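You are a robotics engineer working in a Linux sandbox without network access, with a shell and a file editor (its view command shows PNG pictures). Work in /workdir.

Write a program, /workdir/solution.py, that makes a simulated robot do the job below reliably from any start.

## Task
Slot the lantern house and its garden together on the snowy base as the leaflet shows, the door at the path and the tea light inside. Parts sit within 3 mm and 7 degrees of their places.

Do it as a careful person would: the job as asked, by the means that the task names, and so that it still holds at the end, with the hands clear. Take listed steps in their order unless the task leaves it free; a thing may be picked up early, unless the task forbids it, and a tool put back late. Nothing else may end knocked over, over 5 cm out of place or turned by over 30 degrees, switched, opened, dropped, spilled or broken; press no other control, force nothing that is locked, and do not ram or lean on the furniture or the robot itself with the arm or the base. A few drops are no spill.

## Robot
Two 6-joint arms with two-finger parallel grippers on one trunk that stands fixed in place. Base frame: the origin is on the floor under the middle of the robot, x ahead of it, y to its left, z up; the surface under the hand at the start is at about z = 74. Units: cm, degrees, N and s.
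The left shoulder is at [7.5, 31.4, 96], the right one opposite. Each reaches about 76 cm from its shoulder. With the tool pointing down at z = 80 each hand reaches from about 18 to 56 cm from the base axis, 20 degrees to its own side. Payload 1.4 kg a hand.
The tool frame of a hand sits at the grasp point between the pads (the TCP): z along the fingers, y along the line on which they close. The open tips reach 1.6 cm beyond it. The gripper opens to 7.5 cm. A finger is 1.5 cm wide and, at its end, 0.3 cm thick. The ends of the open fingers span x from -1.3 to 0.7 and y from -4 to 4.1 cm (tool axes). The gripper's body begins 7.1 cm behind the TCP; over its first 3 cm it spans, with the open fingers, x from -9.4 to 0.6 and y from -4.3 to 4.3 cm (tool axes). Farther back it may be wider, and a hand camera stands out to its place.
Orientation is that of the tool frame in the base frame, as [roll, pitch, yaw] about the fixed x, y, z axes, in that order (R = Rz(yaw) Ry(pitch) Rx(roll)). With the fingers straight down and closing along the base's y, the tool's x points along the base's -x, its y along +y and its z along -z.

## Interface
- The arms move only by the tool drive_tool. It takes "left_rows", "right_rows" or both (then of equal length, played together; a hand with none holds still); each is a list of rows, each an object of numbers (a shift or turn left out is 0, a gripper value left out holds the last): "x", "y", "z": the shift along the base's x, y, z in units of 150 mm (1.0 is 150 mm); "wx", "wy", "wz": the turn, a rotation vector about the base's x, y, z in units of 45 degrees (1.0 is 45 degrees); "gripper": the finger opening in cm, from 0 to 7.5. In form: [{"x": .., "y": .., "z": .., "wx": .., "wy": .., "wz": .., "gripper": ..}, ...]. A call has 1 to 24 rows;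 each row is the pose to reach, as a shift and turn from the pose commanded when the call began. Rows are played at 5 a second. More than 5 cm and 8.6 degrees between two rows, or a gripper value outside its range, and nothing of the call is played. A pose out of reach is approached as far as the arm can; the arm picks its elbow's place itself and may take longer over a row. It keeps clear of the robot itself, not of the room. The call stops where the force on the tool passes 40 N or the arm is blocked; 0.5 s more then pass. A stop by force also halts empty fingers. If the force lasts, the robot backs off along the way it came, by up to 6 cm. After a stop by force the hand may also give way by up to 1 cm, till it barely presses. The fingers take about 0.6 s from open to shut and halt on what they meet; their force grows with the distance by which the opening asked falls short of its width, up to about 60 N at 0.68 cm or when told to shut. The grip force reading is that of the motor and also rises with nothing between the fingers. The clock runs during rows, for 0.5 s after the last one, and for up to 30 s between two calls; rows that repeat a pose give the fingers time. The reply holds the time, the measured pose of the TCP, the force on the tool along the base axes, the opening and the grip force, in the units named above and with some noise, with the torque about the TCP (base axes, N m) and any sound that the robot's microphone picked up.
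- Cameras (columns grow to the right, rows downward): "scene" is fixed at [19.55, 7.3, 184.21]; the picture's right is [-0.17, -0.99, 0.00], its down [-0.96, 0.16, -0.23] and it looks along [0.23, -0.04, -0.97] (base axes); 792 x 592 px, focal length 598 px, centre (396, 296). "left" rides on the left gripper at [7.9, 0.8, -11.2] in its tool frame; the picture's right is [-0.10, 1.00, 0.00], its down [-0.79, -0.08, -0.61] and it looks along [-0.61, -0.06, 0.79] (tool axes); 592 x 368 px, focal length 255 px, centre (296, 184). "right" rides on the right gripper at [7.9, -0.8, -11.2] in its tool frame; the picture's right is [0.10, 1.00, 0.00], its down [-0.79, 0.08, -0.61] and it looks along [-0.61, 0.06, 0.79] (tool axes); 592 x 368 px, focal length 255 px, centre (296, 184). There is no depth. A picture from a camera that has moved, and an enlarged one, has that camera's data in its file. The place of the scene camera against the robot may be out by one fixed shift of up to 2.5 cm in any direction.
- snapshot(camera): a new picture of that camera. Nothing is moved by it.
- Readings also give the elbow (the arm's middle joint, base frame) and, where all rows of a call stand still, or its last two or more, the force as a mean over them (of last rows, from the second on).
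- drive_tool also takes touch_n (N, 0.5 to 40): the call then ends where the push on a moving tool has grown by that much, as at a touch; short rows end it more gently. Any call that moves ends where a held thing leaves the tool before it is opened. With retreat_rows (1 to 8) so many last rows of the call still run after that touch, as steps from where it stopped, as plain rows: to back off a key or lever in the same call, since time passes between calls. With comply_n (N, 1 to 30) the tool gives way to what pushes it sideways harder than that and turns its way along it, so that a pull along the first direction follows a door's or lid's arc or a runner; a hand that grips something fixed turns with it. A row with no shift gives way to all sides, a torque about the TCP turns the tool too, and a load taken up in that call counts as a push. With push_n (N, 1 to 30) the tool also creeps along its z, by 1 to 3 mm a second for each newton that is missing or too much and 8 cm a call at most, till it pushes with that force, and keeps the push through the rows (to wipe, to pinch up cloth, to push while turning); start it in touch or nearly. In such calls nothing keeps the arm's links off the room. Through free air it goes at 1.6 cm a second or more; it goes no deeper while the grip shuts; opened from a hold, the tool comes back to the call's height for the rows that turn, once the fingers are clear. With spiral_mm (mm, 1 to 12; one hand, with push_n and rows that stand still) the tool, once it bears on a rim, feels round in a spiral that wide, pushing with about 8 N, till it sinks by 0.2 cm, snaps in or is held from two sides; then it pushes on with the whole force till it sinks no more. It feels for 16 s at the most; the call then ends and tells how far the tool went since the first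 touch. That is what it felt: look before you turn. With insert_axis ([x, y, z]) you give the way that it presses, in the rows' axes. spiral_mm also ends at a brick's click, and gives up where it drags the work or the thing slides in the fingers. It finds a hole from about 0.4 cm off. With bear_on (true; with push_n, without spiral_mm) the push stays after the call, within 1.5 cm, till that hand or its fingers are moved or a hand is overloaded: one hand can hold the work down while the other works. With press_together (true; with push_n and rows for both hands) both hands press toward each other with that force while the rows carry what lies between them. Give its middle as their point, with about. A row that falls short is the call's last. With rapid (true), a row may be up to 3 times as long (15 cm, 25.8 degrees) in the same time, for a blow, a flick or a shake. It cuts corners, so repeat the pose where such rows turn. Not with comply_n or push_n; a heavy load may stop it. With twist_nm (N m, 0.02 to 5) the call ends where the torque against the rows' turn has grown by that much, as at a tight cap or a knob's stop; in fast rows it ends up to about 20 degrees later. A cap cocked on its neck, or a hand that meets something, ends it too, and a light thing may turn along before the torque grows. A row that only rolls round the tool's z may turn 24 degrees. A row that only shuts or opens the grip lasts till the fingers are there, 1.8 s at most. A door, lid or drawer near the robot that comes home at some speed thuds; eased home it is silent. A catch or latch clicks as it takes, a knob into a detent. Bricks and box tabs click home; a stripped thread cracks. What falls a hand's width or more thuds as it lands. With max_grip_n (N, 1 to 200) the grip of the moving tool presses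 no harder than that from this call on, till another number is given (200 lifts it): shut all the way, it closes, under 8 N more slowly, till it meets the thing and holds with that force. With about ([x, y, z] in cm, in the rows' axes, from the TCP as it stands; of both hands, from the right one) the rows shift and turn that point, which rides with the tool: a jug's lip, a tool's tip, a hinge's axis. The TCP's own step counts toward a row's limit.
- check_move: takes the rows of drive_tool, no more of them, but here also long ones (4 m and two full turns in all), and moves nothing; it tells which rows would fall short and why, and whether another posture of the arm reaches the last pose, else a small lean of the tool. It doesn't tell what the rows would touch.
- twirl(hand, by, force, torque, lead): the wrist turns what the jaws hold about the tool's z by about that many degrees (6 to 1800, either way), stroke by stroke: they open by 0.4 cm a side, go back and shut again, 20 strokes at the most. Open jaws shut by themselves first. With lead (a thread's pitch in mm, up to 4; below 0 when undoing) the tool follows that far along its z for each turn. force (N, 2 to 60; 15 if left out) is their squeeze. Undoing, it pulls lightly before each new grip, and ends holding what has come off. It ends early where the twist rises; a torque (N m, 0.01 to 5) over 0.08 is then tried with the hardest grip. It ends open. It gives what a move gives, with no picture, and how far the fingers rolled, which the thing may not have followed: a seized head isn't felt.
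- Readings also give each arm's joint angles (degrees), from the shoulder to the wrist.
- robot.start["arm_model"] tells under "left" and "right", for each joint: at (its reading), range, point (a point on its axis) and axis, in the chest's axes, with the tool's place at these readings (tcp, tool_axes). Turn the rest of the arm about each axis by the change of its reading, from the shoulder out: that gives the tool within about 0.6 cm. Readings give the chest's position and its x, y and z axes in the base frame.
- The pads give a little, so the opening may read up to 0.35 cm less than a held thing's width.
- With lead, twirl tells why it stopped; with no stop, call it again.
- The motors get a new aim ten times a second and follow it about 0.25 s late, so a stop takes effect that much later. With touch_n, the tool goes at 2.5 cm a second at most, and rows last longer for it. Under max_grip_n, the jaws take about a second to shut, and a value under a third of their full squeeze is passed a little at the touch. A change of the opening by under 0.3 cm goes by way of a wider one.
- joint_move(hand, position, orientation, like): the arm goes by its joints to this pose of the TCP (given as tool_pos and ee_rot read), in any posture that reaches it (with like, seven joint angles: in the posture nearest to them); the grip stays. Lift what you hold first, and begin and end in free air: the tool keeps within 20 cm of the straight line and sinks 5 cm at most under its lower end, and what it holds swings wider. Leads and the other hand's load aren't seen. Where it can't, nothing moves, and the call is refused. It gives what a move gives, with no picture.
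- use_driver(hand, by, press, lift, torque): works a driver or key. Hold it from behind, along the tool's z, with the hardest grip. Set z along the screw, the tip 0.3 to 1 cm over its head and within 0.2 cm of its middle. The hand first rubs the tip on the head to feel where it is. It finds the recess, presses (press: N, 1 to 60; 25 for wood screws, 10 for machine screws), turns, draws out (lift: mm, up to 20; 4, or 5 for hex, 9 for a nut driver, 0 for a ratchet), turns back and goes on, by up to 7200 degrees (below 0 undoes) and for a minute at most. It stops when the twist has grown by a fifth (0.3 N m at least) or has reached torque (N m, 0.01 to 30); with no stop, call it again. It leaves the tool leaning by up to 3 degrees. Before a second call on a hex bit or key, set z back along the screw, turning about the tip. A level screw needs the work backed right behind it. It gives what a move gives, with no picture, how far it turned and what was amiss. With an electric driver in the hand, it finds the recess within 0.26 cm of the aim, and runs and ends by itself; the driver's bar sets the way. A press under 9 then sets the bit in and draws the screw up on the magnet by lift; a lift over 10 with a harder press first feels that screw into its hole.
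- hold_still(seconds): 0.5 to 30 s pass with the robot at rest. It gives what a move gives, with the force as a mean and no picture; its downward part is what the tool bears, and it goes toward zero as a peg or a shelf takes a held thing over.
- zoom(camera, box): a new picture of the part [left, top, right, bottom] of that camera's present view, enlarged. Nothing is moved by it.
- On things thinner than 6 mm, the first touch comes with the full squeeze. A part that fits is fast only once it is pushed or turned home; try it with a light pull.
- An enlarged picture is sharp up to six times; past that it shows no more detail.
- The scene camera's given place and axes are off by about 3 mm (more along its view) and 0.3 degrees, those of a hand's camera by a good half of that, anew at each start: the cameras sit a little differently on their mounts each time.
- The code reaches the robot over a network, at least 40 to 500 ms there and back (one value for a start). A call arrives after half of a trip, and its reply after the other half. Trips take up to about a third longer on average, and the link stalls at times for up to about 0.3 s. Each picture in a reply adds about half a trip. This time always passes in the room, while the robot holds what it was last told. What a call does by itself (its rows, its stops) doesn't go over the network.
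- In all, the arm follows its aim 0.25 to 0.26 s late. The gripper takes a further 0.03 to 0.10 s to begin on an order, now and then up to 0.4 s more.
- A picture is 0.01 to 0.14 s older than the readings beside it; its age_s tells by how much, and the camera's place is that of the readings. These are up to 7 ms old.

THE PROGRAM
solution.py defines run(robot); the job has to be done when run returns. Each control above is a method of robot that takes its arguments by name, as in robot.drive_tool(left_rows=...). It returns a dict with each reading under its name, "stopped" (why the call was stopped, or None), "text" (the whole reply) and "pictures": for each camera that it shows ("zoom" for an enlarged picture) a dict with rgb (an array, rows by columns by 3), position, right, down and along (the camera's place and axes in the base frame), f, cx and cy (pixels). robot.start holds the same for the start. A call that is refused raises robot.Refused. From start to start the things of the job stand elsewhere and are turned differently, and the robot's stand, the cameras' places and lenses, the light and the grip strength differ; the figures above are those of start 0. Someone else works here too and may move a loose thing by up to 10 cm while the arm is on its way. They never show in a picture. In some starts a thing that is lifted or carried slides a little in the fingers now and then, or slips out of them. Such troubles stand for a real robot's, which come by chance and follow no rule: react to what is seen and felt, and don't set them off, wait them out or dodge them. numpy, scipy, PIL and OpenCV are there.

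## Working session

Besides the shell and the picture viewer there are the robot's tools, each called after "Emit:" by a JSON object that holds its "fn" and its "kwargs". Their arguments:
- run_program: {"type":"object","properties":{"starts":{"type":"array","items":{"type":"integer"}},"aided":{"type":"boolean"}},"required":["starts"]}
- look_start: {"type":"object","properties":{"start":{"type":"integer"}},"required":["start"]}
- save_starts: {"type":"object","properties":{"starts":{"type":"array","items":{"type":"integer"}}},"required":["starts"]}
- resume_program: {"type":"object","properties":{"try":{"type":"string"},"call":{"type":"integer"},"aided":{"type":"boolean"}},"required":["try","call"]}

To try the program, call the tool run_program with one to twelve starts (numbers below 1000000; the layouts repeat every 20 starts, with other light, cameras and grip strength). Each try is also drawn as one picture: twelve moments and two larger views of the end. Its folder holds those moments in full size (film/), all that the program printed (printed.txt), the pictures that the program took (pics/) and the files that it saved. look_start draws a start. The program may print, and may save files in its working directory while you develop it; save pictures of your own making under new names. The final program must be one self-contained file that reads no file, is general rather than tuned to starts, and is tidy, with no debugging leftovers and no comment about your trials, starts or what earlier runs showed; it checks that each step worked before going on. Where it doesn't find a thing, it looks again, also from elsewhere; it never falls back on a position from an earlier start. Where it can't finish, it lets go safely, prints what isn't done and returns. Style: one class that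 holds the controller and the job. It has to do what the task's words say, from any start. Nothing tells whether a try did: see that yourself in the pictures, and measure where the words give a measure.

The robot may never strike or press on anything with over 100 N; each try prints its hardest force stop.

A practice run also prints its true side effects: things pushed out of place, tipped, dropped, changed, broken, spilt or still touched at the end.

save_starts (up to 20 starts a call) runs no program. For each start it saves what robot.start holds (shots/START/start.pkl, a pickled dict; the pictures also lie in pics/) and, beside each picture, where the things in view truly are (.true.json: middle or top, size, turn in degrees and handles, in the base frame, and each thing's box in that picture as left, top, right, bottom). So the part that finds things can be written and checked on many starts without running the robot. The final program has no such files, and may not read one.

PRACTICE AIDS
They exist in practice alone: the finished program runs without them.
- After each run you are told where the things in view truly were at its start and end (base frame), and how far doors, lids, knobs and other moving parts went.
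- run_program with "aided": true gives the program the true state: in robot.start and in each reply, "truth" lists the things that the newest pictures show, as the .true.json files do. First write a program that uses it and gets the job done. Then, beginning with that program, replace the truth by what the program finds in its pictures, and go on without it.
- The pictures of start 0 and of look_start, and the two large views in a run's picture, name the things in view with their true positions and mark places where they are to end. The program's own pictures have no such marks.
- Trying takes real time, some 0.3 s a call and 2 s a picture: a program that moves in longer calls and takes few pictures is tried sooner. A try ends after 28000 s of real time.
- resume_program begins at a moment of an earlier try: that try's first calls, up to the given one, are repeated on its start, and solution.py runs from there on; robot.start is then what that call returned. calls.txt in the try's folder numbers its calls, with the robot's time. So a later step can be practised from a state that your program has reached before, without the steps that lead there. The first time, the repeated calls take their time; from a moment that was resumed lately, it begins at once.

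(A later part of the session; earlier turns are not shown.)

```bash
cd /workdir && sed -n 1,330p src/e_control.py
```

```text
# ------------------------------------------------------------------------------- the controller

# What is unknown of each arm: its joints' zeros, their passing play, and the pose of its shoulder.
JOINT_ZEROS, JOINT_PLAY = [1.5, 1.0, 1.5, 3.5, 2.0, 2.0], [0.12, 0.12, 0.18, 0.25, 0.25, 0.15]
SHOULDER_POSE, STAND_POSE, JITTER = [1.2, 0.4, 0.6, 0.4, 0.9, 0.1], [20, 20, 10], np.repeat([0.03, 0.08], 3)
# Hand poses in the robot's frame, for the left side: x, y, z, heading, tilt.
PARK, AGAINST_WALL = (23, 47, 100, 0, 5), (30, 47, 102, 0, 30)
OUTLOOKS = [(26, 22, 100, -25, 0), (42, 20, 100, -10, 10), (30, 20, 99, -70, 0), (36, 12, 98, 45, 10)]
WATCH_POSTS = np.array([(x, y, 98) for x in (22, 30, 38, 46) for y in (2, 14, 26, 38, 50)])
LEAFLET_PLACE = shift(22.5, 0, TABLE_Z)
MEETING_PLACE = (26, -8, 89), (40, 8, 97)
GRIP_FORCE, FULL_FORCE, TOUCH = 35, 200, 7
LET_GO, WIDE, LIFT, BERTH, HANDS_APART = 1.1, 2.2, 2.0, 2.8, 18
NO_WAY, PATIENCE, FAR_OFF = 1e3, 18, (3.0, 12)
FUMBLES = [(0, 0), (0, 0), (0, 0.12), (0, -0.12), (0.12, 0), (-0.12, 0)]


def cheapest(costs, count):
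    """The indices of up to so many of the least costs that are possible at all."""
    return np.argsort(costs)[:min((costs < NO_WAY).sum(), count)]


def cheaper(way, other):
    return other if other.cost < way.cost else way


def lowest(bodies):
    """The height of the lowest point of the bodies, each a shape with a series of poses."""
    return np.min([apply(poses, model.corners)[..., 2].min(1) for model, poses in bodies], 0)


class Builder:
    """Holds the robot, what is known of the things around it, and the job."""

    def __init__(self, robot):
        self.robot, self.reply = robot, robot.start
        self.errors = np.r_[-ARM_REACH, np.zeros(38)]
        self.doubt = np.diag(np.square(STAND_POSE + 2 * (JOINT_ZEROS + JOINT_PLAY + SHOULDER_POSE)))
        self.board, self.trunk = thing('board', board_shape()), thing('trunk', trunk_shape())
        self.leaflet = thing('leaflet', leaflet_shape(), LEAFLET_PLACE)
        self.parts = {item.name: item for item in make_parts()}
        self.base, self.base_placed, self.glances, self.spacing = self.parts['base'], False, [], HANDS_APART
        self.arms = [self.make_arm(hand, 3 + 18 * i) for i, hand in enumerate(SIDE)]
        self.frames = {**self.parts, 'board': self.board}
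        self.update_arms()

    def make_arm(self, hand, first):
        tool = thing(hand + ' hand', hand_shape())
        mount = inv(self.reading(hand)) @ camera_pose(self.reply['pictures'][hand])
        return Record(hand=hand, first=first, tool=tool, mount=mount, camera=thing('camera', None, mount, tool),
                      fingers=[thing('finger', finger_shape(side), parent=tool) for side in (1, -1)],
                      command=self.reading(hand), read=self.reading(hand), skew=np.eye(4), gap=0.0, parked=False,
                      load=None, width=0.0, origin=None, close_ups=[])

    # ---- where the hands truly are

    def reading(self, hand):
        pose = shift(*self.reply[hand + '_tool_pos'])
        pose[:3, :3] = Rotation.from_euler('xyz', self.reply[hand + '_ee_rot'], degrees=True).as_matrix()
        return pose

    @staticmethod
    def arm_errors(arm, errors):
        """The true place of the arm's foot, and what is to be added to its joint readings."""
        own = errors[..., arm.first:arm.first + 18]
        shoulder = shift(SHOULDER_X, SIDE[arm.hand] * SHOULDER_Y, SHOULDER_Z)
        stand = planar(errors[..., 0], errors[..., 1], -BOARD_OVER_FLOOR, errors[..., 2])
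        return stand @ shoulder @ from_vector(own[..., 12:]) @ inv(shoulder), own[..., :6] + own[..., 6:12]

    def true_pose(self, arm, joints, errors=None):
        foot, offsets = self.arm_errors(arm, self.errors if errors is None else errors)
        return foot @ forward(arm.hand, joints + offsets)

    def joints_for(self, arm, poses, least_elbow=LEAST_ELBOW):
        foot, offsets = self.arm_errors(arm, self.errors)
        return inverse(arm.hand, inv(foot) @ poses, least_elbow + offsets[2]) - offsets

    def within_limits(self, arm, poses, least_elbow=LEAST_ELBOW):
        return self.joints_for(arm, poses, least_elbow).clip(JOINT_LOW + 1, JOINT_HIGH - 1)

    def aim(self, arm):
        return self.true_pose(arm, inverse(arm.hand, arm.command))

    def update_arms(self):
        self.trunk.pose = planar(*self.errors[:2], -BOARD_OVER_FLOOR, self.errors[2])
        for arm in self.arms:
            arm.gap = self.reply[arm.hand + '_finger_gap']
            arm.tool.pose = self.true_pose(arm, inverse(arm.hand, arm.read))
            for finger, side in zip(arm.fingers, (1, -1)):
                finger.pose = shift(y=side * arm.gap / 2)

    def sensitivity(self, arm):
        """The predicted pose of the hand and its derivative by the errors."""
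        steps = np.vstack([np.zeros(39), np.eye(39) * 0.01])
        poses = self.true_pose(arm, inverse(arm.hand, arm.read), self.errors + steps)
        return poses[0], to_vector(inv(poses[0]) @ poses[1:]).T / 0.01

    def hand_doubt(self, arm):
        slope = self.sensitivity(arm)[1]
        return slope @ self.doubt @ slope.T + np.diag(JITTER ** 2)

    def learn(self, arm, covariance):
        """Corrects the arm's errors by the pose in which the hand has just been seen (a Kalman step)."""
        before = self.errors
        for _ in range(4):
            (predicted, slope), expected = self.sensitivity(arm), self.hand_doubt(arm)
            miss = to_vector(inv(predicted) @ arm.tool.pose) + slope @ (self.errors - before)
            gain = self.doubt @ slope.T @ np.linalg.inv(expected)
            self.errors = before + gain @ miss
        self.doubt = self.doubt - gain @ (expected - covariance) @ gain.T

    def forget_play(self, arm, distance):
        play, keep = np.arange(arm.first + 6, arm.first + 12), np.ones(39)
        keep[play] = np.exp(-0.1 - distance / 12)
        self.errors, self.doubt = self.errors * keep, self.doubt * np.outer(keep, keep)
        self.doubt[play, play] += (1 - keep[play] ** 2) * np.square(JOINT_PLAY)

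    # ---- moving

    def call(self, arm, rows, **options):
        """Plays the rows. Returns why they were cut short, or an empty text."""
        self.reply = self.robot.drive_tool(**{arm.hand + '_rows': rows}, **options)
        for each in self.arms:
            each.read = self.reading(each.hand) @ each.skew
        self.update_arms()
        self.spacing += 2 * ('meet the other arm' in self.reply['text'])
        return self.reply['stopped'] or ('out of reach' if 'out of reach' in self.reply['text'] else '')

    def command_after(self, arm, goal, stopped):
        """The pose from which the next call's rows will count."""
        reached = self.reading(arm.hand)
        if "row's line" in stopped:
            line = between(arm.command, goal, np.linspace(0, 1, 400))
            return line[apart(line, reached)[0].argmin()]
        return reached if stopped else goal

    def play(self, arm, joints, **options):
        """Drives through these joint angles, at least one row each. Returns why it stopped, if it did."""
        start = inverse(arm.hand, arm.command)
        way = rows_through(arm.hand, np.vstack([start, joints]).clip(JOINT_LOW, JOINT_HIGH))
        commands = forward(arm.hand, way[1:] if joint_margin(start) > 0 else way)
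        self.forget_play(arm, apart(arm.command, commands[-1])[0])
        arm.parked, arm.close_ups = False, []
        for chunk in np.array_split(commands, (len(commands) + 23) // 24):
            steps = np.c_[(chunk - arm.command)[:, :3, 3] / 15, to_vector(chunk @ inv(arm.command))[:, 3:] / 45]
            rows = [dict(zip(('x', 'y', 'z', 'wx', 'wy', 'wz'), row)) for row in steps.tolist()]
            stopped = self.call(arm, rows, **options)
            arm.command = self.command_after(arm, chunk[-1], stopped)
            if arm.load and (arm.gap < 0.08 or 'left the tool' in stopped):
                item, arm.load = arm.load, None
                lose(item)
                raise InterruptedError(f'the {item.name} slipped out of the fingers')
            if stopped:
                break
        return stopped

    def move(self, arm, goal, step=1.0, **options):
        """Goes straight to a true pose, by that many cm a row."""
        start = self.aim(arm)
        poses = between(start, goal, row_shares(start, goal, step, 3 * step))
        return self.play(arm, self.within_limits(arm, poses), **options)

    def swing(self, arm, joints):
        """Goes in the joints to these angles; it starts and ends gently, as the links would swing on."""
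        for _ in range(2):
            even = rows_through(arm.hand, [inverse(arm.hand, arm.command), joints])
            rows = np.arange(len(even) + 2)
            way = np.cumsum(np.minimum(np.minimum(rows + 1, rows[::-1] + 0.5), 3))
            stopped = self.play(arm, interp1d(np.linspace(0, 1, len(even)), even, axis=0)(way / way[-1]))
            if stopped != 'out of reach':
                break
        if stopped and apart(arm.read, forward(arm.hand, joints))[0] > 2.5:
            raise InterruptedError(f'the {arm.hand} arm was stopped on its way')

    def set_fingers(self, arm, opening, force=GRIP_FORCE):
        """A hand that lets go under strain doesn't spring back: the robot counts from where it stays."""
        self.call(arm, [{'gripper': float(min(opening, 7.5))}], max_grip_n=force)
        if opening and beyond(arm.command, self.reading(arm.hand), 0.6, 1.3):
            arm.command = self.reading(arm.hand)

    def other(self, arm):
        return self.arms[arm is self.arms[0]]

    def laden_first(self):
        return sorted(self.arms, key=lambda arm: not arm.load)

    def holder(self, item):
        return next((arm for arm in self.arms if arm.load is item), None)

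    def found(self):
        return [item for item in self.parts.values() if present(item)]

    def landmarks(self):
        return self.found() + [self.board]

    def things(self):
        hands = [piece for arm in self.arms for piece in [arm.tool] + arm.fingers]
        return hands + self.landmarks() + [self.leaflet, self.trunk]

    def obstacles(self, arm):
        return [item for item in self.things() if not rides_on(item, arm.tool)]

    @staticmethod
    def room(bodies, others):
        """The least gap between the bodies and the others or the table."""
        gaps = [clearance(model, poses, other.shape, world(other)) for model, poses in bodies for other in others]
        return np.min(gaps + [lowest(bodies) - TABLE_Z], 0)

    @staticmethod
    def hand_bodies(arm, poses, gap):
        return [(arm.tool.shape, poses)] + [(finger.shape, poses @ shift(y=side * gap / 2))
                                            for finger, side in zip(arm.fingers, (1, -1))]

    def moving_bodies(self, arm, poses):
        load = [(arm.load.shape, poses @ arm.load.pose)] if arm.load else []
        return self.hand_bodies(arm, poses, arm.gap) + load

    def travel(self, arm, goal, alone=True):
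        """Takes the hand over everything in the way to a true pose, or as near to it as the arm reaches."""
        if alone:
            self.park(self.other(arm))
        joints = np.array([inverse(arm.hand, arm.command), self.within_limits(arm, goal)])
        ends = self.true_pose(arm, joints)
        heights, elbows = lowest(self.moving_bodies(arm, ends)), np.minimum(joints[:, 2], EASY_ELBOW)
        near = norm(ends[0, :2, 3] - ends[1, :2, 3]) < 7 and apart(*ends)[1] < 20
        best = (-np.inf, None)
        for ahead, level in product((0, 9), (0, 10.5, 14.5, 18, 22)[0 if near else 1:]):
            over = self.within_limits(arm, raised(ends, np.maximum(level - heights, 0)), elbows)
            bypass = self.within_limits(arm, shift(ahead) @ self.true_pose(arm, over.mean(0)), EASY_ELBOW)
            corners = np.array([joints[0], over[0], bypass if ahead else over[0], over[1], joints[1]])
            poses = self.true_pose(arm, np.vstack([np.linspace(a, b, count) for a, b, count
                                                   in zip(corners, corners[1:], (8, 20 if ahead else 1, 30, 8))]))
            gaps = self.room(self.moving_bodies(arm, poses), self.obstacles(arm))
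            need = np.min([gap + 0.15 * apart(end, poses)[0] for gap, end in zip(gaps[[0, -1]], ends)], 0)
            if (gaps - np.minimum(need, 1.8)).min() > -1.5:
                best = max(best, ((gaps - np.minimum(need, BERTH)).min(), corners), key=lambda trial: trial[0])
            if best[0] > -0.3:
                break
        if best[1] is None:
            raise InterruptedError(f'the {arm.hand} hand has no free way')
        for before, corner in zip(best[1], best[1][1:]):
            if abs(corner - before).max() > 0.3:
                self.swing(arm, corner)

    @staticmethod
    def own_side(arm, place):
        """Joint angles for a place of the left hand, or for its mirror image."""
        x, y, z, heading, tilt = place
        return inverse(arm.hand, hand_pose(x, SIDE[arm.hand] * y, z, SIDE[arm.hand] * heading, tilt))

    def park(self, arm):
        if not arm.parked:
            self.travel(arm, self.true_pose(arm, self.own_side(arm, PARK)), alone=False)
            arm.parked = True

    # ---- looking

    def close_up(self, arm, view, points):
        box = zoom_box(view, points)
        return make_view(self.robot.zoom(camera=arm.hand, box=box)['pictures']['zoom'], arm.camera)

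    def picture(self, arm):
        picture = self.robot.snapshot(camera=arm.hand)['pictures'][arm.hand]
        arm.read = camera_pose(picture) @ inv(arm.mount)
        arm.skew = inv(self.reading(arm.hand)) @ arm.read
        self.update_arms()
        return make_view(picture, arm.camera)

    def fit_camera(self, arm):
        """Finds how the camera sits on the hand, from the outline of the fingers."""
        self.set_fingers(arm, 7.5)
        wide = self.picture(arm)
        views = [wide, self.close_up(arm, wide, apply(arm.tool.pose, [(0, -5, 1.6), (0, 5, 1.6)]))]
        things, free = [arm.tool] + arm.fingers, freedom(arm.camera, [0.25] * 3 + [0.2] * 3)
        search(wide, things, arm.fingers, free, 1000)
        refine(views, things, arm.fingers, [free], (8, 4, 3))

    def loose_things(self):
        return [item for item in self.found() if not item.parent and not in_rack(item)]

    def freedom_of(self, item, factor=1):
        """The ways in which the fingers, a slot or the ground leave the item free."""
        holder = self.holder(item)
        if holder:
            by_edges = item.flat and holder.width > PLY
            spread = [0.1, 0.1, 0.1, 1.5, 1.5, 1.5] if by_edges else [0.1, 0, 0.1, 0.15, 1.5, 0.15]
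            return freedom(item, factor * np.array(spread), holder.tool.pose @ shift(z=1.2))
        if item is self.base:
            return upright_freedom(item, 0.2 * factor, 0, 0, 0.7 * factor)
        if item.flat and item.parent or in_rack(item):
            return freedom(item, factor * np.array([0.06, 0, 0.12 if item.parent else 0, 1.0, 0.8, 0.5]))
        return upright_freedom(item, 0.2 * factor, 0 if item.parent else 0.1 * factor, 1.5 * factor, 2.0 * factor)

    def agreement(self, arm):
        """The share of the edges that agreed in the last fit, and their amount."""
        agreed, amount = np.sum([(item.share * item.amount, item.amount)
                                 for item in self.landmarks() if item is not arm.load], 0)
        return max(agreed / amount, self.board.share - 0.08) if agreed > 25 else 0, amount

    def register(self, arm, view, loose):
        """Fits the hand and the loose things to a wide view. Returns the hand's freedom, or None if nothing fits.
        Where there is nothing to see, an arm that is well known goes by its readings."""
        things, wanted, doubt = self.things(), self.landmarks(), self.hand_doubt(arm)
        hand, vagueness = freedom(arm.tool, doubt), np.sqrt(np.trace(doubt[3:, 3:]))
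        freedoms = [hand] + [self.freedom_of(item) for item in loose]
        if vagueness > 3:
            fit_board(view, hand)
        start, fits = poses_of(freedoms), []
        for attempt in range(6 if vagueness > 3 else 4):
            if attempt or vagueness > 0.8:
                spread = np.linalg.inv(np.linalg.inv(doubt * 4 ** attempt) + np.diag(np.repeat([1.5, 2.5], 3) ** -2))
                search(view, things, wanted, freedom(arm.tool, spread), 3000)
            hand.covariance = refine([view], things, wanted, freedoms, (8, 4))[:6, :6]
            share, amount = self.agreement(arm)
            if share > 0.72 or amount < 40 and vagueness < 1.5 and not attempt:
                return hand
            fits.append((share - 0.04 * min(attempt, 2), poses_of(freedoms)))
            restore(start)
        share, poses = max(fits, key=lambda fit: fit[0])
        if share < (0.6 if vagueness > 1.5 else 0.5):
            self.update_arms()
            return None
        restore(poses)
        hand.covariance = refine([view], things, wanted, freedoms, (4,))[:6, :6]
        return hand

    def look(self, arm, loose, points=None):
        """Takes a picture, and a close-up of the points, and fits the hand's pose and the loose things' to them.
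        What the other hand holds is fitted to that hand's last close-up as well.
```

```bash
cd /workdir && sed -n 330,560p src/e_control.py
```

```text
        What the other hand holds is fitted to that hand's last close-up as well.
        Returns the wide view, or None if it shows too little that is known."""
        view, other = self.picture(arm), self.other(arm)
        hand = self.register(arm, view, [item for item in loose if points is None or not item.parent])
        if hand is None:
            return None
        if points is not None:
            things, wanted = self.things(), self.landmarks()
            arm.close_ups, view.enlarged = [self.close_up(arm, view, points)], np.array(zoom_box(view, points))
            views = [each for each in other.close_ups if among(other.load, loose) and not edge_on(each, other.load)]
            views += [view] + arm.close_ups
            hand.covariance = refine(views, things, wanted, [hand] + [self.freedom_of(item) for item in loose])[:6, :6]
            for item in loose:
                if item.share < 0.65 and item.amount > 20:
                    self.look_harder(views, item)
            view.enlarged = None
        self.learn(arm, hand.covariance)
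        return view

    def look_harder(self, views, item):
        """Tries whether the item fits better a little way off."""
        best = (evidence(item) + 0.15 * item.amount, item.pose, item.share, item.amount)
        start = item.pose
        for factor in (3, 7):
            item.pose = start
            search(views[-1], self.things(), [item], self.freedom_of(item, factor), 1000)
            refine(views, self.things(), [item], [self.freedom_of(item, 2)])
            if item.share > (MISFITS if self.holder(item) else FITS):
                best = max(best, (evidence(item), item.pose, item.share, item.amount), key=lambda fit: fit[0])
        _, item.pose, item.share, item.amount = best

    def check(self, arm, loose, points):
        """A close look that must find the first of the loose things where it was, and the seated ones in place."""
        before = [(middle(item), item.pose) for item in loose]
        if self.look(arm, loose, points) is None:
            raise InterruptedError(f'the {arm.hand} camera did not find its bearings')
        for item, (place, pose) in zip(loose, before):
            if self.holder(item) and beyond(pose, item.pose, *FAR_OFF):
                raise InterruptedError(f'the {item.name} has shifted in the fingers')
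            gone = item is loose[0] and not self.holder(item) and (missing(item) or norm(middle(item) - place) > 1.5)
            if gone or self.seated(item) and not self.review(item):
                lose(item)
                raise InterruptedError(f'the {item.name} is not where it was')

    def has_stayed(self, arm, item):
        """Whether a glance shows nothing against the item's being where it was."""
        view = self.picture(arm)
        refine([view], self.things(), self.landmarks(), [freedom(arm.tool, self.hand_doubt(arm))], (8, 4))
        self.update_arms()
        return item.share > FITS or item.amount < 30

    def vantage(self, arm, item, pose):
        """The hand pose from which the camera best sees the face of the item at this pose."""
        points, busy = apply(pose, item.shape.skin[::4]), self.other(arm)
        spots = apply(self.trunk.pose, WATCH_POSTS * (1, SIDE[arm.hand], 1))
        wrist = apply(inv(self.trunk.pose) @ busy.tool.pose, [(0, 0, 0), (-4, 0, -20), (8, 0, -12)])
        aside = SIDE[arm.hand] * (apply(inv(self.trunk.pose), spots)[:, None, 1] - wrist[:, 1])
        spots = spots[aside.min(1) > min(self.spacing, aside.min(1).max() - 1)]
        ways = points.mean(0) - spots
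        headings = np.degrees(np.arctan2(ways[:, 1], ways[:, 0]))[:, None] + np.repeat([-30, -15, 0, 15, 30], 5)
        posts = hand_pose(*spots.T[..., None], headings, np.tile([0, 10, 20, 32, 45], 5))
        seen = apply(inv(posts @ arm.camera.pose), points.mean(0)[None])[..., 0, :]
        off_centre = norm((seen[..., :2] / seen[..., 2:] - (0, -0.38)) / (0.8, 0.25), axis=-1)
        costs = self.reach_cost(arm, posts, 0) / 20 + off_centre ** 4 / 20
        screens, best = [each for each in self.obstacles(arm) if each is not item], []
        for post, cost in zip(posts[np.arange(len(posts)), costs.argmin(1)], costs.min(1)):
            view = Record(camera=thing('camera', pose=post @ arm.camera.pose), f=1.0, centre=np.zeros(2), screens=[])
            way = points.mean(0) - view.camera.pose[:3, 3]
            free = cast(view, screens, project(view, points))[0] > apply(inv(view.camera.pose), points)[:, 2] - 0.3
            facing = min(abs(way @ pose[:3, 1]) / norm(way), 0.6) if item.flat or item.twin == 180 else 0.6
            best.append((free.mean() * facing - norm(way) / 300 - cost, post))
        return max(best, key=lambda trial: trial[0])[1]

    def watch(self, arm, item, pose):
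        """Brings this hand to where it sees the item at this pose."""
        self.travel(arm, self.vantage(arm, item, pose), alone=False)
        self.clear_view(arm)

    def clear_view(self, arm):
        if not arm.load and arm.gap < 7:
            self.set_fingers(arm, 7.5)

    def on_table(self, points):
        before_leaflet = apply(inv(self.leaflet.pose), points)
        return inside(points, TABLE) & ((before_leaflet[:, 0] < 0.5) | (abs(before_leaflet[:, 1]) > 21))

    def over_base(self, points):
        return (abs(apply(inv(world(self.base)), points)[..., :2]) < self.base.shape.high[:2]).all(-1) & self.base.known

    def floor(self, points):
        """How low a thing can be at these places, in a slot as well."""
        return np.where(self.over_base(points), BASE_HEIGHT - 0.8, ground(points))

    def on_sight_line(self, view, item, spot, rest):
        """The item in a rest and in all its turns, on the base or the ground, where the camera sees it at the spot."""
        pixel, lain = project(view, spot[None]), resting(item.shape, rest)
        height = apply(lain, [item.shape.centre])[0, 2]
        floor = BASE_HEIGHT if self.over_base(on_level(view, pixel, BASE_HEIGHT + height))[0] else ground(spot)
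        return list(planar(*on_level(view, pixel, floor + height)[0, :2], floor, np.array(item.turns)) @ lain)

    def find_again(self, arm, view, item):
        """Tries whether a lost thing is in its seat, in its rack or where it was.
        The longer it is found nowhere else, the less it takes to believe that."""
        last, glances = item.pose, len(self.glances)
        seats = [(each.seats[0], self.frames[each.on]) for each in STEPS if each.name == item.name]
        for item.pose, item.parent in seats + [(item.rack, None)] * item.flat + [(last, None)]:
            item.known, ease = True, min(glances, 6) if item.parent and item.placings else 1
            if present(item) and inside(project(view, [middle(item)])[0], np.outer((0, 1), view.size), 15):
                looked = self.look(arm, [item], corners_of(item))
                if looked and item.share > FOUND - 0.02 * ease and item.amount > 47 - 2 * ease:
                    return
        item.pose, item.parent, item.known = last, None, False

    def detect(self, arm, item):
        """Searches the newest glance for a thing whose place is not known: first as it would rest on level ground,
        and then, with the help of the glances before, as it may lean anywhere."""
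        view, others, last = self.glances[-1], self.landmarks(), item.pose
        spots, areas = sightings(view, others, item)
        nearness = 1 / (1 + item.seen * (norm(spots - middle(item), axis=1) / 12) ** 2)
        spots = spots[np.argsort(-areas * nearness)]
        for spot in spots[self.on_table(spots)][:3]:
            views = [view]
            if item is not self.base:
                views.append(frozen(self.close_up(arm, view, spot + 0.8 * max(item.shape.size) * AROUND), view.screens))
            clues = [colour_clue(each, others, item.shape, spot) for each in self.glances[-3:-1] + views[-1:]]
            poses = [pose for rest in item.rests for pose in self.on_sight_line(view, item, spot, rest)]
            sureness = recognise(views, clues[-1:], others, item, poses, 0.2, item.rock)
            if sureness < 0.9 and item is not self.base and (item.seen or len(self.glances) > 4):
                place, poses = middle(item), likely_poses(clues, item, spot, self.floor) + [item.pose]
                second = recognise(self.glances[-3:-1] + views, clues, others, item, poses, 0.3, 5)
                sureness = max(sureness, second) if norm(middle(item) - place) < 1 else second
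            if sureness > 0.77 - 0.01 * len(self.glances) and not any(doubles(item, other) for other in self.found()):
                item.known = item.seen = True
                return
        item.pose = last

    def level_base(self):
        self.base.pose = planar(*self.base.pose[:2, 3], BASE_HEIGHT, yaw_of(self.base.pose))

    def seated(self, item):
        return item is not self.base and item.parent is self.frames[STEP_OF[item.name].on]

    def locked(self, item):
        """Whether the part is shut in, or held in its place by later ones."""
        carries = any(item.name in each.supports and self.seated(self.parts[each.name]) for each in STEPS)
        return self.seated(item) and (carries or item.name == 'tea light')

    def review(self, item, tolerance=None):
        """Judges whether the part was last seen in its place; if so, it rides on what carries it from now on.
        A view that shows little of the base tells less about that."""
        step = STEP_OF[item.name]
        on = self.frames[step.on]
        pose = inv(world(on)) @ world(item)
        misses = seat_misses(item, step.seats, pose)
        fits = misses.min() < (tolerance or step.leeway) + 0.13 * (self.base.amount < 20)
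        place = step.seats[misses.argmin()] if item.flat else pose
        item.pose, item.parent = (place, on) if fits else (world(item), None)
        return fits

    def take_stock(self, arm, view):
        """Gives up things that are no longer where they were, and searches the view for those that aren't known."""
        for item in self.parts.values():
            may_be_hidden = item.flat and self.seated(item) and not all(other.known for other in self.parts.values())
            doubtful = item.share < MISFITS and item.amount > 12 and not (may_be_hidden or self.locked(item))
            if present(item) and doubtful and not self.holder(item) and self.look(arm, [item], corners_of(item)):
                if missing(item) or self.seated(item) and not self.review(item):
                    lose(item)
        for item in self.parts.values():
            if not item.known:
                if item.seen:
                    self.find_again(arm, view, item)
                if not item.known:
                    self.detect(arm, item)
                if item.known and item is self.base:
                    self.base_placed = False
                elif item.known and self.base.known:
                    self.review(item)
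            if item.known and unsure(item) and item.amount > 12:
                compare_twin(self.close_up(arm, view, corners_of(item)), self.things(), item)
            self.level_base()

    def find_leaflet(self, view):
        search(view, self.things(), [self.leaflet], freedom(self.leaflet, [1.5, 4, 0, 0, 0, 7]), 2000)
        refine([view], self.things(), [self.leaflet], [freedom(self.leaflet, [1, 1, 0, 0, 0, 2])])
        if evidence(self.leaflet) < 8 or abs(self.leaflet.pose[0, 3] - LEAFLET_PLACE[0, 3]) > 5:
            self.leaflet.pose = LEAFLET_PLACE

    def outlooks(self):
        """Arms with poses to look from: toward where things were lost, and then over the whole table."""
        for item in self.parts.values():
            side = np.sign((inv(self.trunk.pose) @ world(item))[1, 3])
            for arm in sorted(self.arms, key=lambda each: -side * SIDE[each.hand]):
                if item.seen and not item.known:
                    self.park(self.other(arm))
                    fallen = lying(item, middle(item), RANDOM.uniform(0, 360), RANDOM.choice(item.rests))
                    stood = item.flat and tilt_of(item.pose) < 20 and item.pose[2, 3] < BASE_HEIGHT + 2
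                    yield arm, self.vantage(arm, item, item.pose if stood else fallen)
        for place in OUTLOOKS:
            for arm in self.laden_first():
                aside = RANDOM.uniform(-1, 1, 5) * (3, 5, 1, 12, 4) * self.base_placed
                yield arm, self.true_pose(arm, self.own_side(arm, place + aside))

    def survey(self, least=2):
        """Looks over the table from at least so many places, and on till every part has been found."""
        self.glances = []
        for count, (arm, pose) in enumerate(self.outlooks(), 1):
            self.travel(arm, pose)
            self.clear_view(arm)
            view = self.look(arm, self.loose_things())
            if view is None:
                self.doubt[:3, :3] += np.diag([2.0, 2.0, 3.0]) ** 2
                continue
            if self.leaflet.pose is LEAFLET_PLACE:
                self.find_leaflet(view)
            self.glances.append(frozen(view, [each for each in self.things() if not among(each, self.landmarks())]))
            self.take_stock(arm, view)
            if count >= least and all(item.known and not unsure(item) for item in self.parts.values()):
                return

    def get_ready(self):
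        """Spreads the arms, and finds how the cameras sit."""
        for arm in self.arms:
            self.swing(arm, np.r_[self.own_side(arm, PARK)[0], inverse(arm.hand, arm.command)[1:]])
        for arm in self.arms:
            self.swing(arm, self.own_side(arm, AGAINST_WALL))
            self.fit_camera(arm)
```

```bash
cd /workdir && cat dev/off.py; cat dev/make.sh; ls runs/043_start220 | head -50; sed -n 85,172p src/a_geometry.py
```

```text
import sys,gzip,pickle,os; sys.path.insert(0,'/workdir'); os.chdir('/tmp')
import solution as S
from solution import *
class Fake: n=0
S.TAP=Fake(); S.SAVE=False; S.LOG=sys.stdout
def load(f):
    d,vs,tr=pickle.load(gzip.open('/workdir/'+f)); b=Builder.__new__(Builder); vars(b).update(d); S.B=b; S.TRUTH.clear(); S.TRUTH.update(tr)
    views=[make_view(dict(rgb=v.rgb,f=v.f,cx=v.centre[0],cy=v.centre[1]),v.camera) for v in vs]
    return b,views
def armof(b,views): return [a for a in b.arms if a.camera is views[0].camera][0]
def loadl(f):
    """state before a look, plus its views"""
    d,hand,loose,points,reply,read,vs,tr,board=read_look('/workdir/'+f)
    b=unpack(d,None,reply); S.B=b; S.TRUTH.clear(); S.TRUTH.update(tr); S.BOARD.update(board)
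    arm=[a for a in b.arms if a.hand==hand][0]; arm.read=read; b.update_arms()
    views=[make_view(dict(rgb=cv2.imdecode(v['rgb'],1),f=v['f'],cx=v['cx'],cy=v['cy']),arm.camera) for v in vs]
    return b,arm,[b.parts[n] for n in loose],points,views
def show(b,views,out,k=1.5,want=None):
    th=b.things(); want=want or [t for t in th if t is not b.trunk and 'hand' not in t.name]
    cv2.imwrite(out,np.hstack([overlay(v,th,want,k) for v in views])[...,::-1])
#!/bin/bash
cd /workdir; cat src/[a-g]_*.py dev/hooks.py $1 > solution.py; python3 -m pyflakes solution.py 2>/dev/null | head; python3 -c "import ast;ast.parse(open('solution.py').read())"
calls.txt
film
film.png
l013.pk
l025.pk
l033.pk
l037.pk
l043.pk
l047.pk
l050.pk
l054.pk
l065.pk
l072.pk
l076.pk
l079.pk
l082.pk
l085.pk
l090.pk
l098.pk
l1004.pk
l1010.pk
l104.pk
l106.pk
l109.pk
l111.pk
l119.pk
l121.pk
l130.pk
l134.pk
l138.pk
l146.pk
l151.pk
l153.pk
l156.pk
l158.pk
l161.pk
l163.pk
l166.pk
l168.pk
l175.pk
l177.pk
l183.pk
l187.pk
l191.pk
l199.pk
l204.pk
l206.pk
l215.pk
l217.pk
l223.pk
    """Distance and angle between two poses."""
    vector = to_vector(inv(a) @ b)
    return norm(vector[..., :3], axis=-1), norm(vector[..., 3:], axis=-1)


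def beyond(a, b, distance, angle):
    return np.greater(apart(a, b), (distance, angle)).any()


def between(start, goal, shares):
    """Poses at these shares of the straight way."""
    vector = to_vector(inv(start) @ goal)
    return start @ from_vector(np.outer(shares, vector))


def row_shares(start, goal, step, degrees):
    distance, angle = apart(start, goal)
    count = int(max(1, np.ceil(distance / step), np.ceil(angle / degrees)))
    return np.arange(1, count + 1) / count


# ------------------------------------------------------------------------------------- the arms

SIDE = {'left': 1, 'right': -1}
SHOULDER_X, SHOULDER_Y, SHOULDER_Z, SHOULDER_OUT = 6.0, 30.0, 96.0, 2.0
UPPER_ARM, FOREARM, WRIST = 26.4, 25.225, 7.4
STRAIGHT_ELBOW, LEAST_ELBOW, EASY_ELBOW = 13.78, 26, 42
ARM_REACH = 45.0
WRIST_TO_TCP = shift(4.4, 0, 16.63)
FINGERTIP = 1.6
FINGERS_DOWN = turn('y', 180)
JOINT_LOW = np.array([-100, -40, 25, -60, 25, -118])
JOINT_HIGH = np.array([100, 110, 160, 88, 155, 118])
ROW_LIMITS = np.array([3.0, 7.5, 4, 4, 4, 0.12])  # for the tool's shift and turn, the big joints and the stretch


def forward(hand, joints):
    """Tool pose for joint angles (any leading shape)."""
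    side = SIDE[hand]
    swing, shoulder, elbow, pitch, lean, roll = np.moveaxis(np.asarray(joints, float), -1, 0)
    return (shift(SHOULDER_X, side * SHOULDER_Y, SHOULDER_Z) @ turn('z', -side * swing) @ shift(SHOULDER_OUT)
            @ turn('y', shoulder) @ shift(z=UPPER_ARM) @ turn('y', elbow - STRAIGHT_ELBOW) @ shift(z=FOREARM)
            @ turn('y', pitch + STRAIGHT_ELBOW - 180) @ shift(z=-WRIST) @ turn('x', side * (lean - 90))
            @ turn('z', side * roll) @ FINGERS_DOWN @ WRIST_TO_TCP)


def inverse(hand, pose, least_elbow=STRAIGHT_ELBOW):
    """Joint angles for tool poses; the hand falls short where the elbow would have to open further."""
    side = SIDE[hand]
    wrist = pose @ inv(WRIST_TO_TCP) @ FINGERS_DOWN
    x, y, z = np.moveaxis(wrist[..., :3, 3] - [SHOULDER_X, side * SHOULDER_Y, SHOULDER_Z], -1, 0)
    swing = np.degrees(np.arctan2(y, x))
    local = turn('z', -swing) @ wrist
    out = np.arctan2(-local[..., 0, 2], local[..., 2, 2])
    lean = np.degrees(np.arcsin(np.clip(-local[..., 1, 2], -1, 1)))
    roll = np.degrees(np.arctan2(local[..., 1, 0], local[..., 1, 1]))
    reach, rise = np.hypot(x, y) - SHOULDER_OUT - WRIST * np.sin(out), z + WRIST * np.cos(out)
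    cos = (reach ** 2 + rise ** 2 - UPPER_ARM ** 2 - FOREARM ** 2) / (2 * UPPER_ARM * FOREARM)
    bend = np.maximum(np.arccos(np.clip(cos, -1, 1)), np.radians(least_elbow - STRAIGHT_ELBOW))
    shoulder = 90 - np.degrees(np.arctan2(rise, reach)
                               + np.arctan2(FOREARM * np.sin(bend), UPPER_ARM + FOREARM * np.cos(bend)))
    elbow = STRAIGHT_ELBOW + np.degrees(bend)
    return np.stack([-side * swing, shoulder, elbow, 180 - np.degrees(out) - shoulder - elbow,
                     90 + side * lean, side * roll], -1)


def rows_through(hand, joints):
    """Joint angles from the first of these through the others, near enough together to be rows.
    A nearly straight elbow bends slowly, or else the hand would stray far from where it is read."""
    rows = [joints[0]]
    for start, goal in zip(joints, joints[1:]):
        fine = np.linspace(start, goal, 41)
        poses, stretch = forward(hand, fine), 1 / np.sin(np.radians(np.maximum(fine[:, 2] - STRAIGHT_ELBOW, 10)))
        changes = np.column_stack([*apart(poses[:-1], poses[1:]), abs(np.diff(np.c_[fine[:, :3], stretch], axis=0))])
        counts = np.r_[0, np.cumsum((changes / ROW_LIMITS).max(1) + 1e-9)]
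        shares = np.linspace(0, 1, int(np.ceil(counts[-1])) + 1)[1:]
        rows.append(interp1d(counts / counts[-1], fine, axis=0)(shares))
    return np.vstack(rows)


def joint_margin(joints):
    return np.minimum(joints - JOINT_LOW, JOINT_HIGH - joints).min(-1)


def hand_pose(x, y, z, heading=0.0, tilt=0.0):
    """A tool pose whose camera looks along the heading, with the fingers tilted that way."""
    return planar(x, y, z, heading) @ turn('y', -tilt) @ FINGERS_DOWN
```

```bash
cd /workdir && cat dev/hooks.py | head -150; ls runs | grep -E "start(0|20|40|60|80|100|120|140|160|180|200|220)$"
```

```text
def wrap(degrees):
    return (degrees + 180) % 360 - 180

# ---- dev hooks
import time, pickle, json, os, traceback
np.set_printoptions(precision=2,suppress=True,linewidth=220)
TRUTH={}
class Tap:
    def __init__(s,r): s.r=r; s.start=r.start; s.Refused=r.Refused; s.n=0; s.pics=0; s.note(r.start)
    def note(s,rep):
        if rep.get('truth'):
            seen={}
            for t in rep['truth']: seen.setdefault(t['name'],[]).append(t)
            TRUTH.update(seen)
        if 'clock' in rep: s.clock=rep['clock']
    def __getattr__(s,k):
        f=getattr(s.r,k)
        def g(**kw):
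            rep=f(**kw); s.n+=1; s.pics+=k in('snapshot','zoom'); s.note(rep)
            if k=='drive_tool':
                extra=[l for l in rep['text'].split('\n') if l.strip() and not l.startswith(('left_','right_','chest','clock')) and 'joints allow' not in l]
                if extra: log('   !',' | '.join(extra).replace('; the commanded pose is now the measured one','')[:150])
            return rep
        return g
LOG=open('log.txt','w'); T0=time.time(); TAP=None
import builtins
def log(*a): builtins.print('%4.0f c%d'%(time.time()-T0,TAP.n if TAP else 0),*a,file=LOG,flush=True)
def overlay(view,things,wanted,k=1,spacing=5):
    s=edge_samples(view,things,wanted,spacing)
    im=cv2.resize(np.clip(view.rgb,0,255).astype(np.uint8),None,fx=k,fy=k,interpolation=cv2.INTER_CUBIC)
    if len(s.owner):
        off,mer=edge_peaks(view,s,4); good=((mer>0.25)&(abs(off)<1+np.hypot(.7,.012*view.f/s.depth)[:,None])).any(1)
        for p,g in zip(s.pixels,good): cv2.circle(im,tuple(int(v) for v in np.round((p*k-0.5)*16)),14,(0,255,0) if g else (255,0,255),-1,cv2.LINE_AA,4)
    return im
def dump(b,views,tag,extra=()):
    th=b.things()+[e for e in extra if not e.known]; want=[t for t in th if t is not b.trunk and 'hand' not in t.name]
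    im=np.hstack([overlay(v,th,want,1.5) for v in views])
    cv2.imwrite('o%03d_%s.jpg'%(TAP.n,tag.replace(' ','_')),im[...,::-1],[1,88])
def state(b,views,tag):
    d={k:v for k,v in vars(b).items() if k not in('robot','reply')}; d['reply']={k:v for k,v in b.reply.items() if k not in('pictures',)}
    vs=[Record(camera=v.camera,f=v.f,centre=v.centre,rgb=v.rgb.astype(np.uint8)) for v in views]
    import gzip; pickle.dump((d,vs,dict(TRUTH)),gzip.open('s%03d_%s.pk'%(TAP.n,tag.replace(' ','_')),'wb',1))
def pack(b):
    nm=lambda p:None if p is None else p.name
    return dict(placed=getattr(b,'base_placed',None),errors=b.errors.copy(),doubt=b.doubt.copy(),leaflet=(b.leaflet.pose,b.leaflet.share,b.leaflet.amount),
        arms=[dict(skew=a.skew,command=a.command,read=a.read,mount=a.mount,cam=a.camera.pose,load=nm(a.load),origin=getattr(a,'origin',None),width=a.width,parked=a.parked) for a in b.arms],
        parts={n:dict(pose=i.pose,parent=nm(i.parent),known=i.known,seen=getattr(i,'seen',i.known or i.flat),lead=i.lead,share=i.share,amount=i.amount) for n,i in b.parts.items()})
def unpack(st,robot,reply):
    b=Builder.__new__(Builder)
    fake=Record(start=dict(reply,pictures={h:dict(position=[0,0,0],right=[1,0,0],down=[0,1,0],along=[0,0,1]) for h in SIDE}))
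    Builder.__init__(b,fake); b.robot=robot; b.errors,b.doubt=st['errors'],st['doubt']; b.leaflet.pose,b.leaflet.share,b.leaflet.amount=st['leaflet']
    frames={**b.frames,**{a.tool.name:a.tool for a in b.arms},None:None}
    for a,d in zip(b.arms,st['arms']):
        a.command,a.read,a.mount,a.camera.pose,a.load,a.width,a.parked=d['command'],d['read'],d['mount'],d['cam'],frames[d['load']],d['width'],d['parked']
    for n,d in st['parts'].items():
        i=b.parts[n]; i.pose,i.parent,i.known,i.lead,i.share,i.amount=d['pose'],frames[d['parent']],d['known'],d['lead'],d['share'],d['amount']
        i.seen=d.get('seen',i.known or i.flat)
    b.base_placed=st['placed'] if st.get('placed') is not None else b.parts['tea light'].parent is not None
    for a,d in zip(b.arms,st['arms']): a.origin=d.get('origin'); a.skew=d.get('skew',np.eye(4))
    b.update_arms(); return b
def read_look(f):
    import gzip
    pre,reply,read,vs,tr,board=pickle.load(gzip.open(f)); d,hand,loose,points=pickle.loads(pre)
    if 'trunk' in d: d=pack(Record(**d))
    return d,hand,loose,points,reply,read,vs,tr,board
def resume(robot,f):
    global TAP,B
    d,hand,loose,points,reply,read,vs,tr,board=read_look('/workdir/runs/'+f)
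    TRUTH.update(tr); BOARD.update(board); TAP=Tap(robot); TAP.n=int(f[-6:-3])-len(vs); B=unpack(d,TAP,reply)
    arm=[a for a in B.arms if a.hand==hand][0]; B.look(arm,[B.parts[n] for n in loose],points); return B,arm
def shot(arm,tag,zoom=None):
    p=TAP.snapshot(camera=arm.hand)['pictures'][arm.hand]
    if zoom is not None: p=TAP.zoom(camera=arm.hand,box=zoom)['pictures']['zoom']
    cv2.imwrite('x%03d_%s.png'%(TAP.n,tag),np.asarray(p['rgb'])[...,::-1])
KEY={'base':'snowy base','tea light':'battery tea light','roof':'folded roof','fence':'picket fence','gable':'gable wall','tabbed half':'tabbed tree half','pointed half':'pointed tree half','leaflet':'lantern house leaflet'}
BOARD={}
def truth_frame(robot):
    tr=robot.start.get('truth')
    if not tr: return
    g=lambda n:[t for t in tr if n in t['name']]
    if g('door') and len(g('gable'))==2:
        d=np.array(g('door')[0]['centre'][:2]); m=np.mean([t['centre'][:2] for t in g('gable')],0); v=d-m; yaw=np.degrees(np.arctan2(v[1],v[0])-np.arctan2(40.6,-3))
        BOARD['pose']=planar(*(d+m)/2,74.9,yaw)@shift(10.5,-1.2); return
    if not g('board'): return
    b=g('board')[0]; yaw=b['yaw']+90
    if g('door') and len(g('gable'))==2:
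        v=np.array(g('door')[0]['centre'][:2])-np.mean([t['centre'][:2] for t in g('gable')],0); yaw=np.degrees(np.arctan2(v[1],v[0])-np.arctan2(40.6,-3))
    BOARD['pose']=planar(*b['centre'][:2],74.9,yaw)
def versus(item):
    if not BOARD: return ''
    n=item.name.replace('first ','').replace('second ',''); L=TRUTH.get(KEY.get(n,n),[])
    if not L: return 'no truth'
    c=middle(item); P=apply(inv(BOARD['pose']),[t['centre'] for t in L]); i=norm(P-c,axis=1).argmin(); t=L[i]
    return 'err %s yaw %.1f/%.1f tilt %.1f/%s'%(c-P[i],yaw_of(world(item)),wrap(t['yaw']-yaw_of(BOARD['pose'])),tilt_of(world(item)),t['tilt'])
def patch(name,after):
    f=getattr(Builder,name)
    def g(self,*a,**k):
        t=time.time(); r=f(self,*a,**k); after(self,r,time.time()-t,*a,**k); return r
    setattr(Builder,name,g)
_look=Builder.look; VIEWS=[]
patch('picture',lambda s,r,t,*a:VIEWS.__setitem__(slice(None),[r])); patch('close_up',lambda s,r,t,*a:VIEWS.append(r))
def look(self,arm,loose,points=None):
    t=time.time(); p=arm.tool.pose.copy(); before=[world(i) for i in loose]
    if SAVE: pre=pickle.dumps((pack(self),arm.hand,[i.name for i in loose],points))
    r=_look(self,arm,loose,points)
    log('  look',arm.hand,r is not None,to_vector(inv(p)@arm.tool.pose),'board %.2f/%d'%(self.board.share,self.board.amount))
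    for i,w in zip(loose,before):
        if i.amount>5: log('      ',i.name,'%.2f/%d'%(i.share,i.amount),to_vector(inv(w)@world(i)),versus(i))
    if SAVE:
        import gzip; pickle.dump((pre,{k:v for k,v in self.reply.items() if k!='pictures'},arm.read,[dict(f=v.f,cx=v.centre[0],cy=v.centre[1],rgb=cv2.imencode('.png',v.rgb.astype(np.uint8),[16,1])[1]) for v in VIEWS],dict(TRUTH),BOARD),gzip.open('l%03d.pk'%TAP.n,'wb',1))
    return r
Builder.look=look
_rec=recognise
def recognise(views,clues,things,item,poses,rise,rock):
    t=time.time()
    r=_rec(views,clues,things,item,poses,rise,rock); log('  recognise',item.name,len(views),middle(item),'%.2f/%d sure %.2f'%(item.share,item.amount,r),versus(item),'%.1fs'%(time.time()-t)); return r
_tw=compare_twin
def compare_twin(view,things,item):
    _tw(view,things,item); log('  twin',item.name,'lead %.0f %.2f/%d'%(item.lead,item.share,item.amount),versus(item))
patch('fit_camera',lambda s,r,t,arm:log('camera',arm.hand,to_vector(arm.camera.pose@inv(arm.mount)),np.array([f.share for f in arm.fingers])))
SAVE=True
import builtins
def print(*a,**k):
    builtins.print(*a,**k)
    if LOG is not sys.stdout: log('NOTE',*a)
import sys
def before(name,first):
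    f=getattr(Builder,name)
    def g(self,*a,**k): first(self,*a,**k); return f(self,*a,**k)
    setattr(Builder,name,g)
gv=lambda g:to_vector(g.pose@shift(z=FINGERTIP)@FINGERS_DOWN)
before('deliver',lambda s,item,w:log('STEP',item.name,w.step.on if w.step else 'HANDOVER',w.arm.hand,'%.1f'%w.cost,gv(w.grasp),'w %.1f'%w.grasp.width,*(() if w.step and w.step.on!='board' else (to_vector(w.goal),)),*(() if w.step else (gv(w.take),))))
before('carry_base',lambda s,w:log('STEP base',w.arm.hand,to_vector(w.path[0]),to_vector(w.path[-1])))
before('settle',lambda s,arm,goal:log('  hover',to_vector(inv(goal)@arm.tool.pose)))
before('survey',lambda s,*a:log('SURVEY',*a))
patch('feel_to',lambda s,r,t,arm,goal,*a:log('  feel left %.2f'%r,'F',s.reply[arm.hand+'_force']))
patch('set_fingers',lambda s,r,t,arm,o,*a:o==0 and log('  closed gap %.2f'%arm.gap))
patch('plan_route',lambda s,r,t,st:(t>5 or r.cost>=NO_WAY) and log('  route',st.name,'%.1f'%r.cost,'%.0fs'%t))
before('review',lambda s,it,*a:setattr(it,'was',world(it)))
def _rv(s,r,t,it,tol=None):
    if r and tol is None: return
    st=STEP_OF[it.name]; d=to_vector(inv(world(s.frames[st.on])@st.seats)@it.was)
    log('  released',st.name,d[norm(d,axis=1).argmin()],'%.2f/%d'%(it.share,it.amount),'SITS' if it.parent else 'not seated')
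patch('review',_rv)
patch('has_stayed',lambda s,r,t,arm,it:log('  NOTE stayed',r,'%.2f/%d'%(it.share,it.amount)))
def _init(s,r,t,robot):
    global B; B=s
patch('__init__',_init)
002_start0
008_start0
009_start0
012_start20
023_start60
026_start80
027_start100
033_start100
034_start100
035_start120
037_start160
040_start200
043_start220
```

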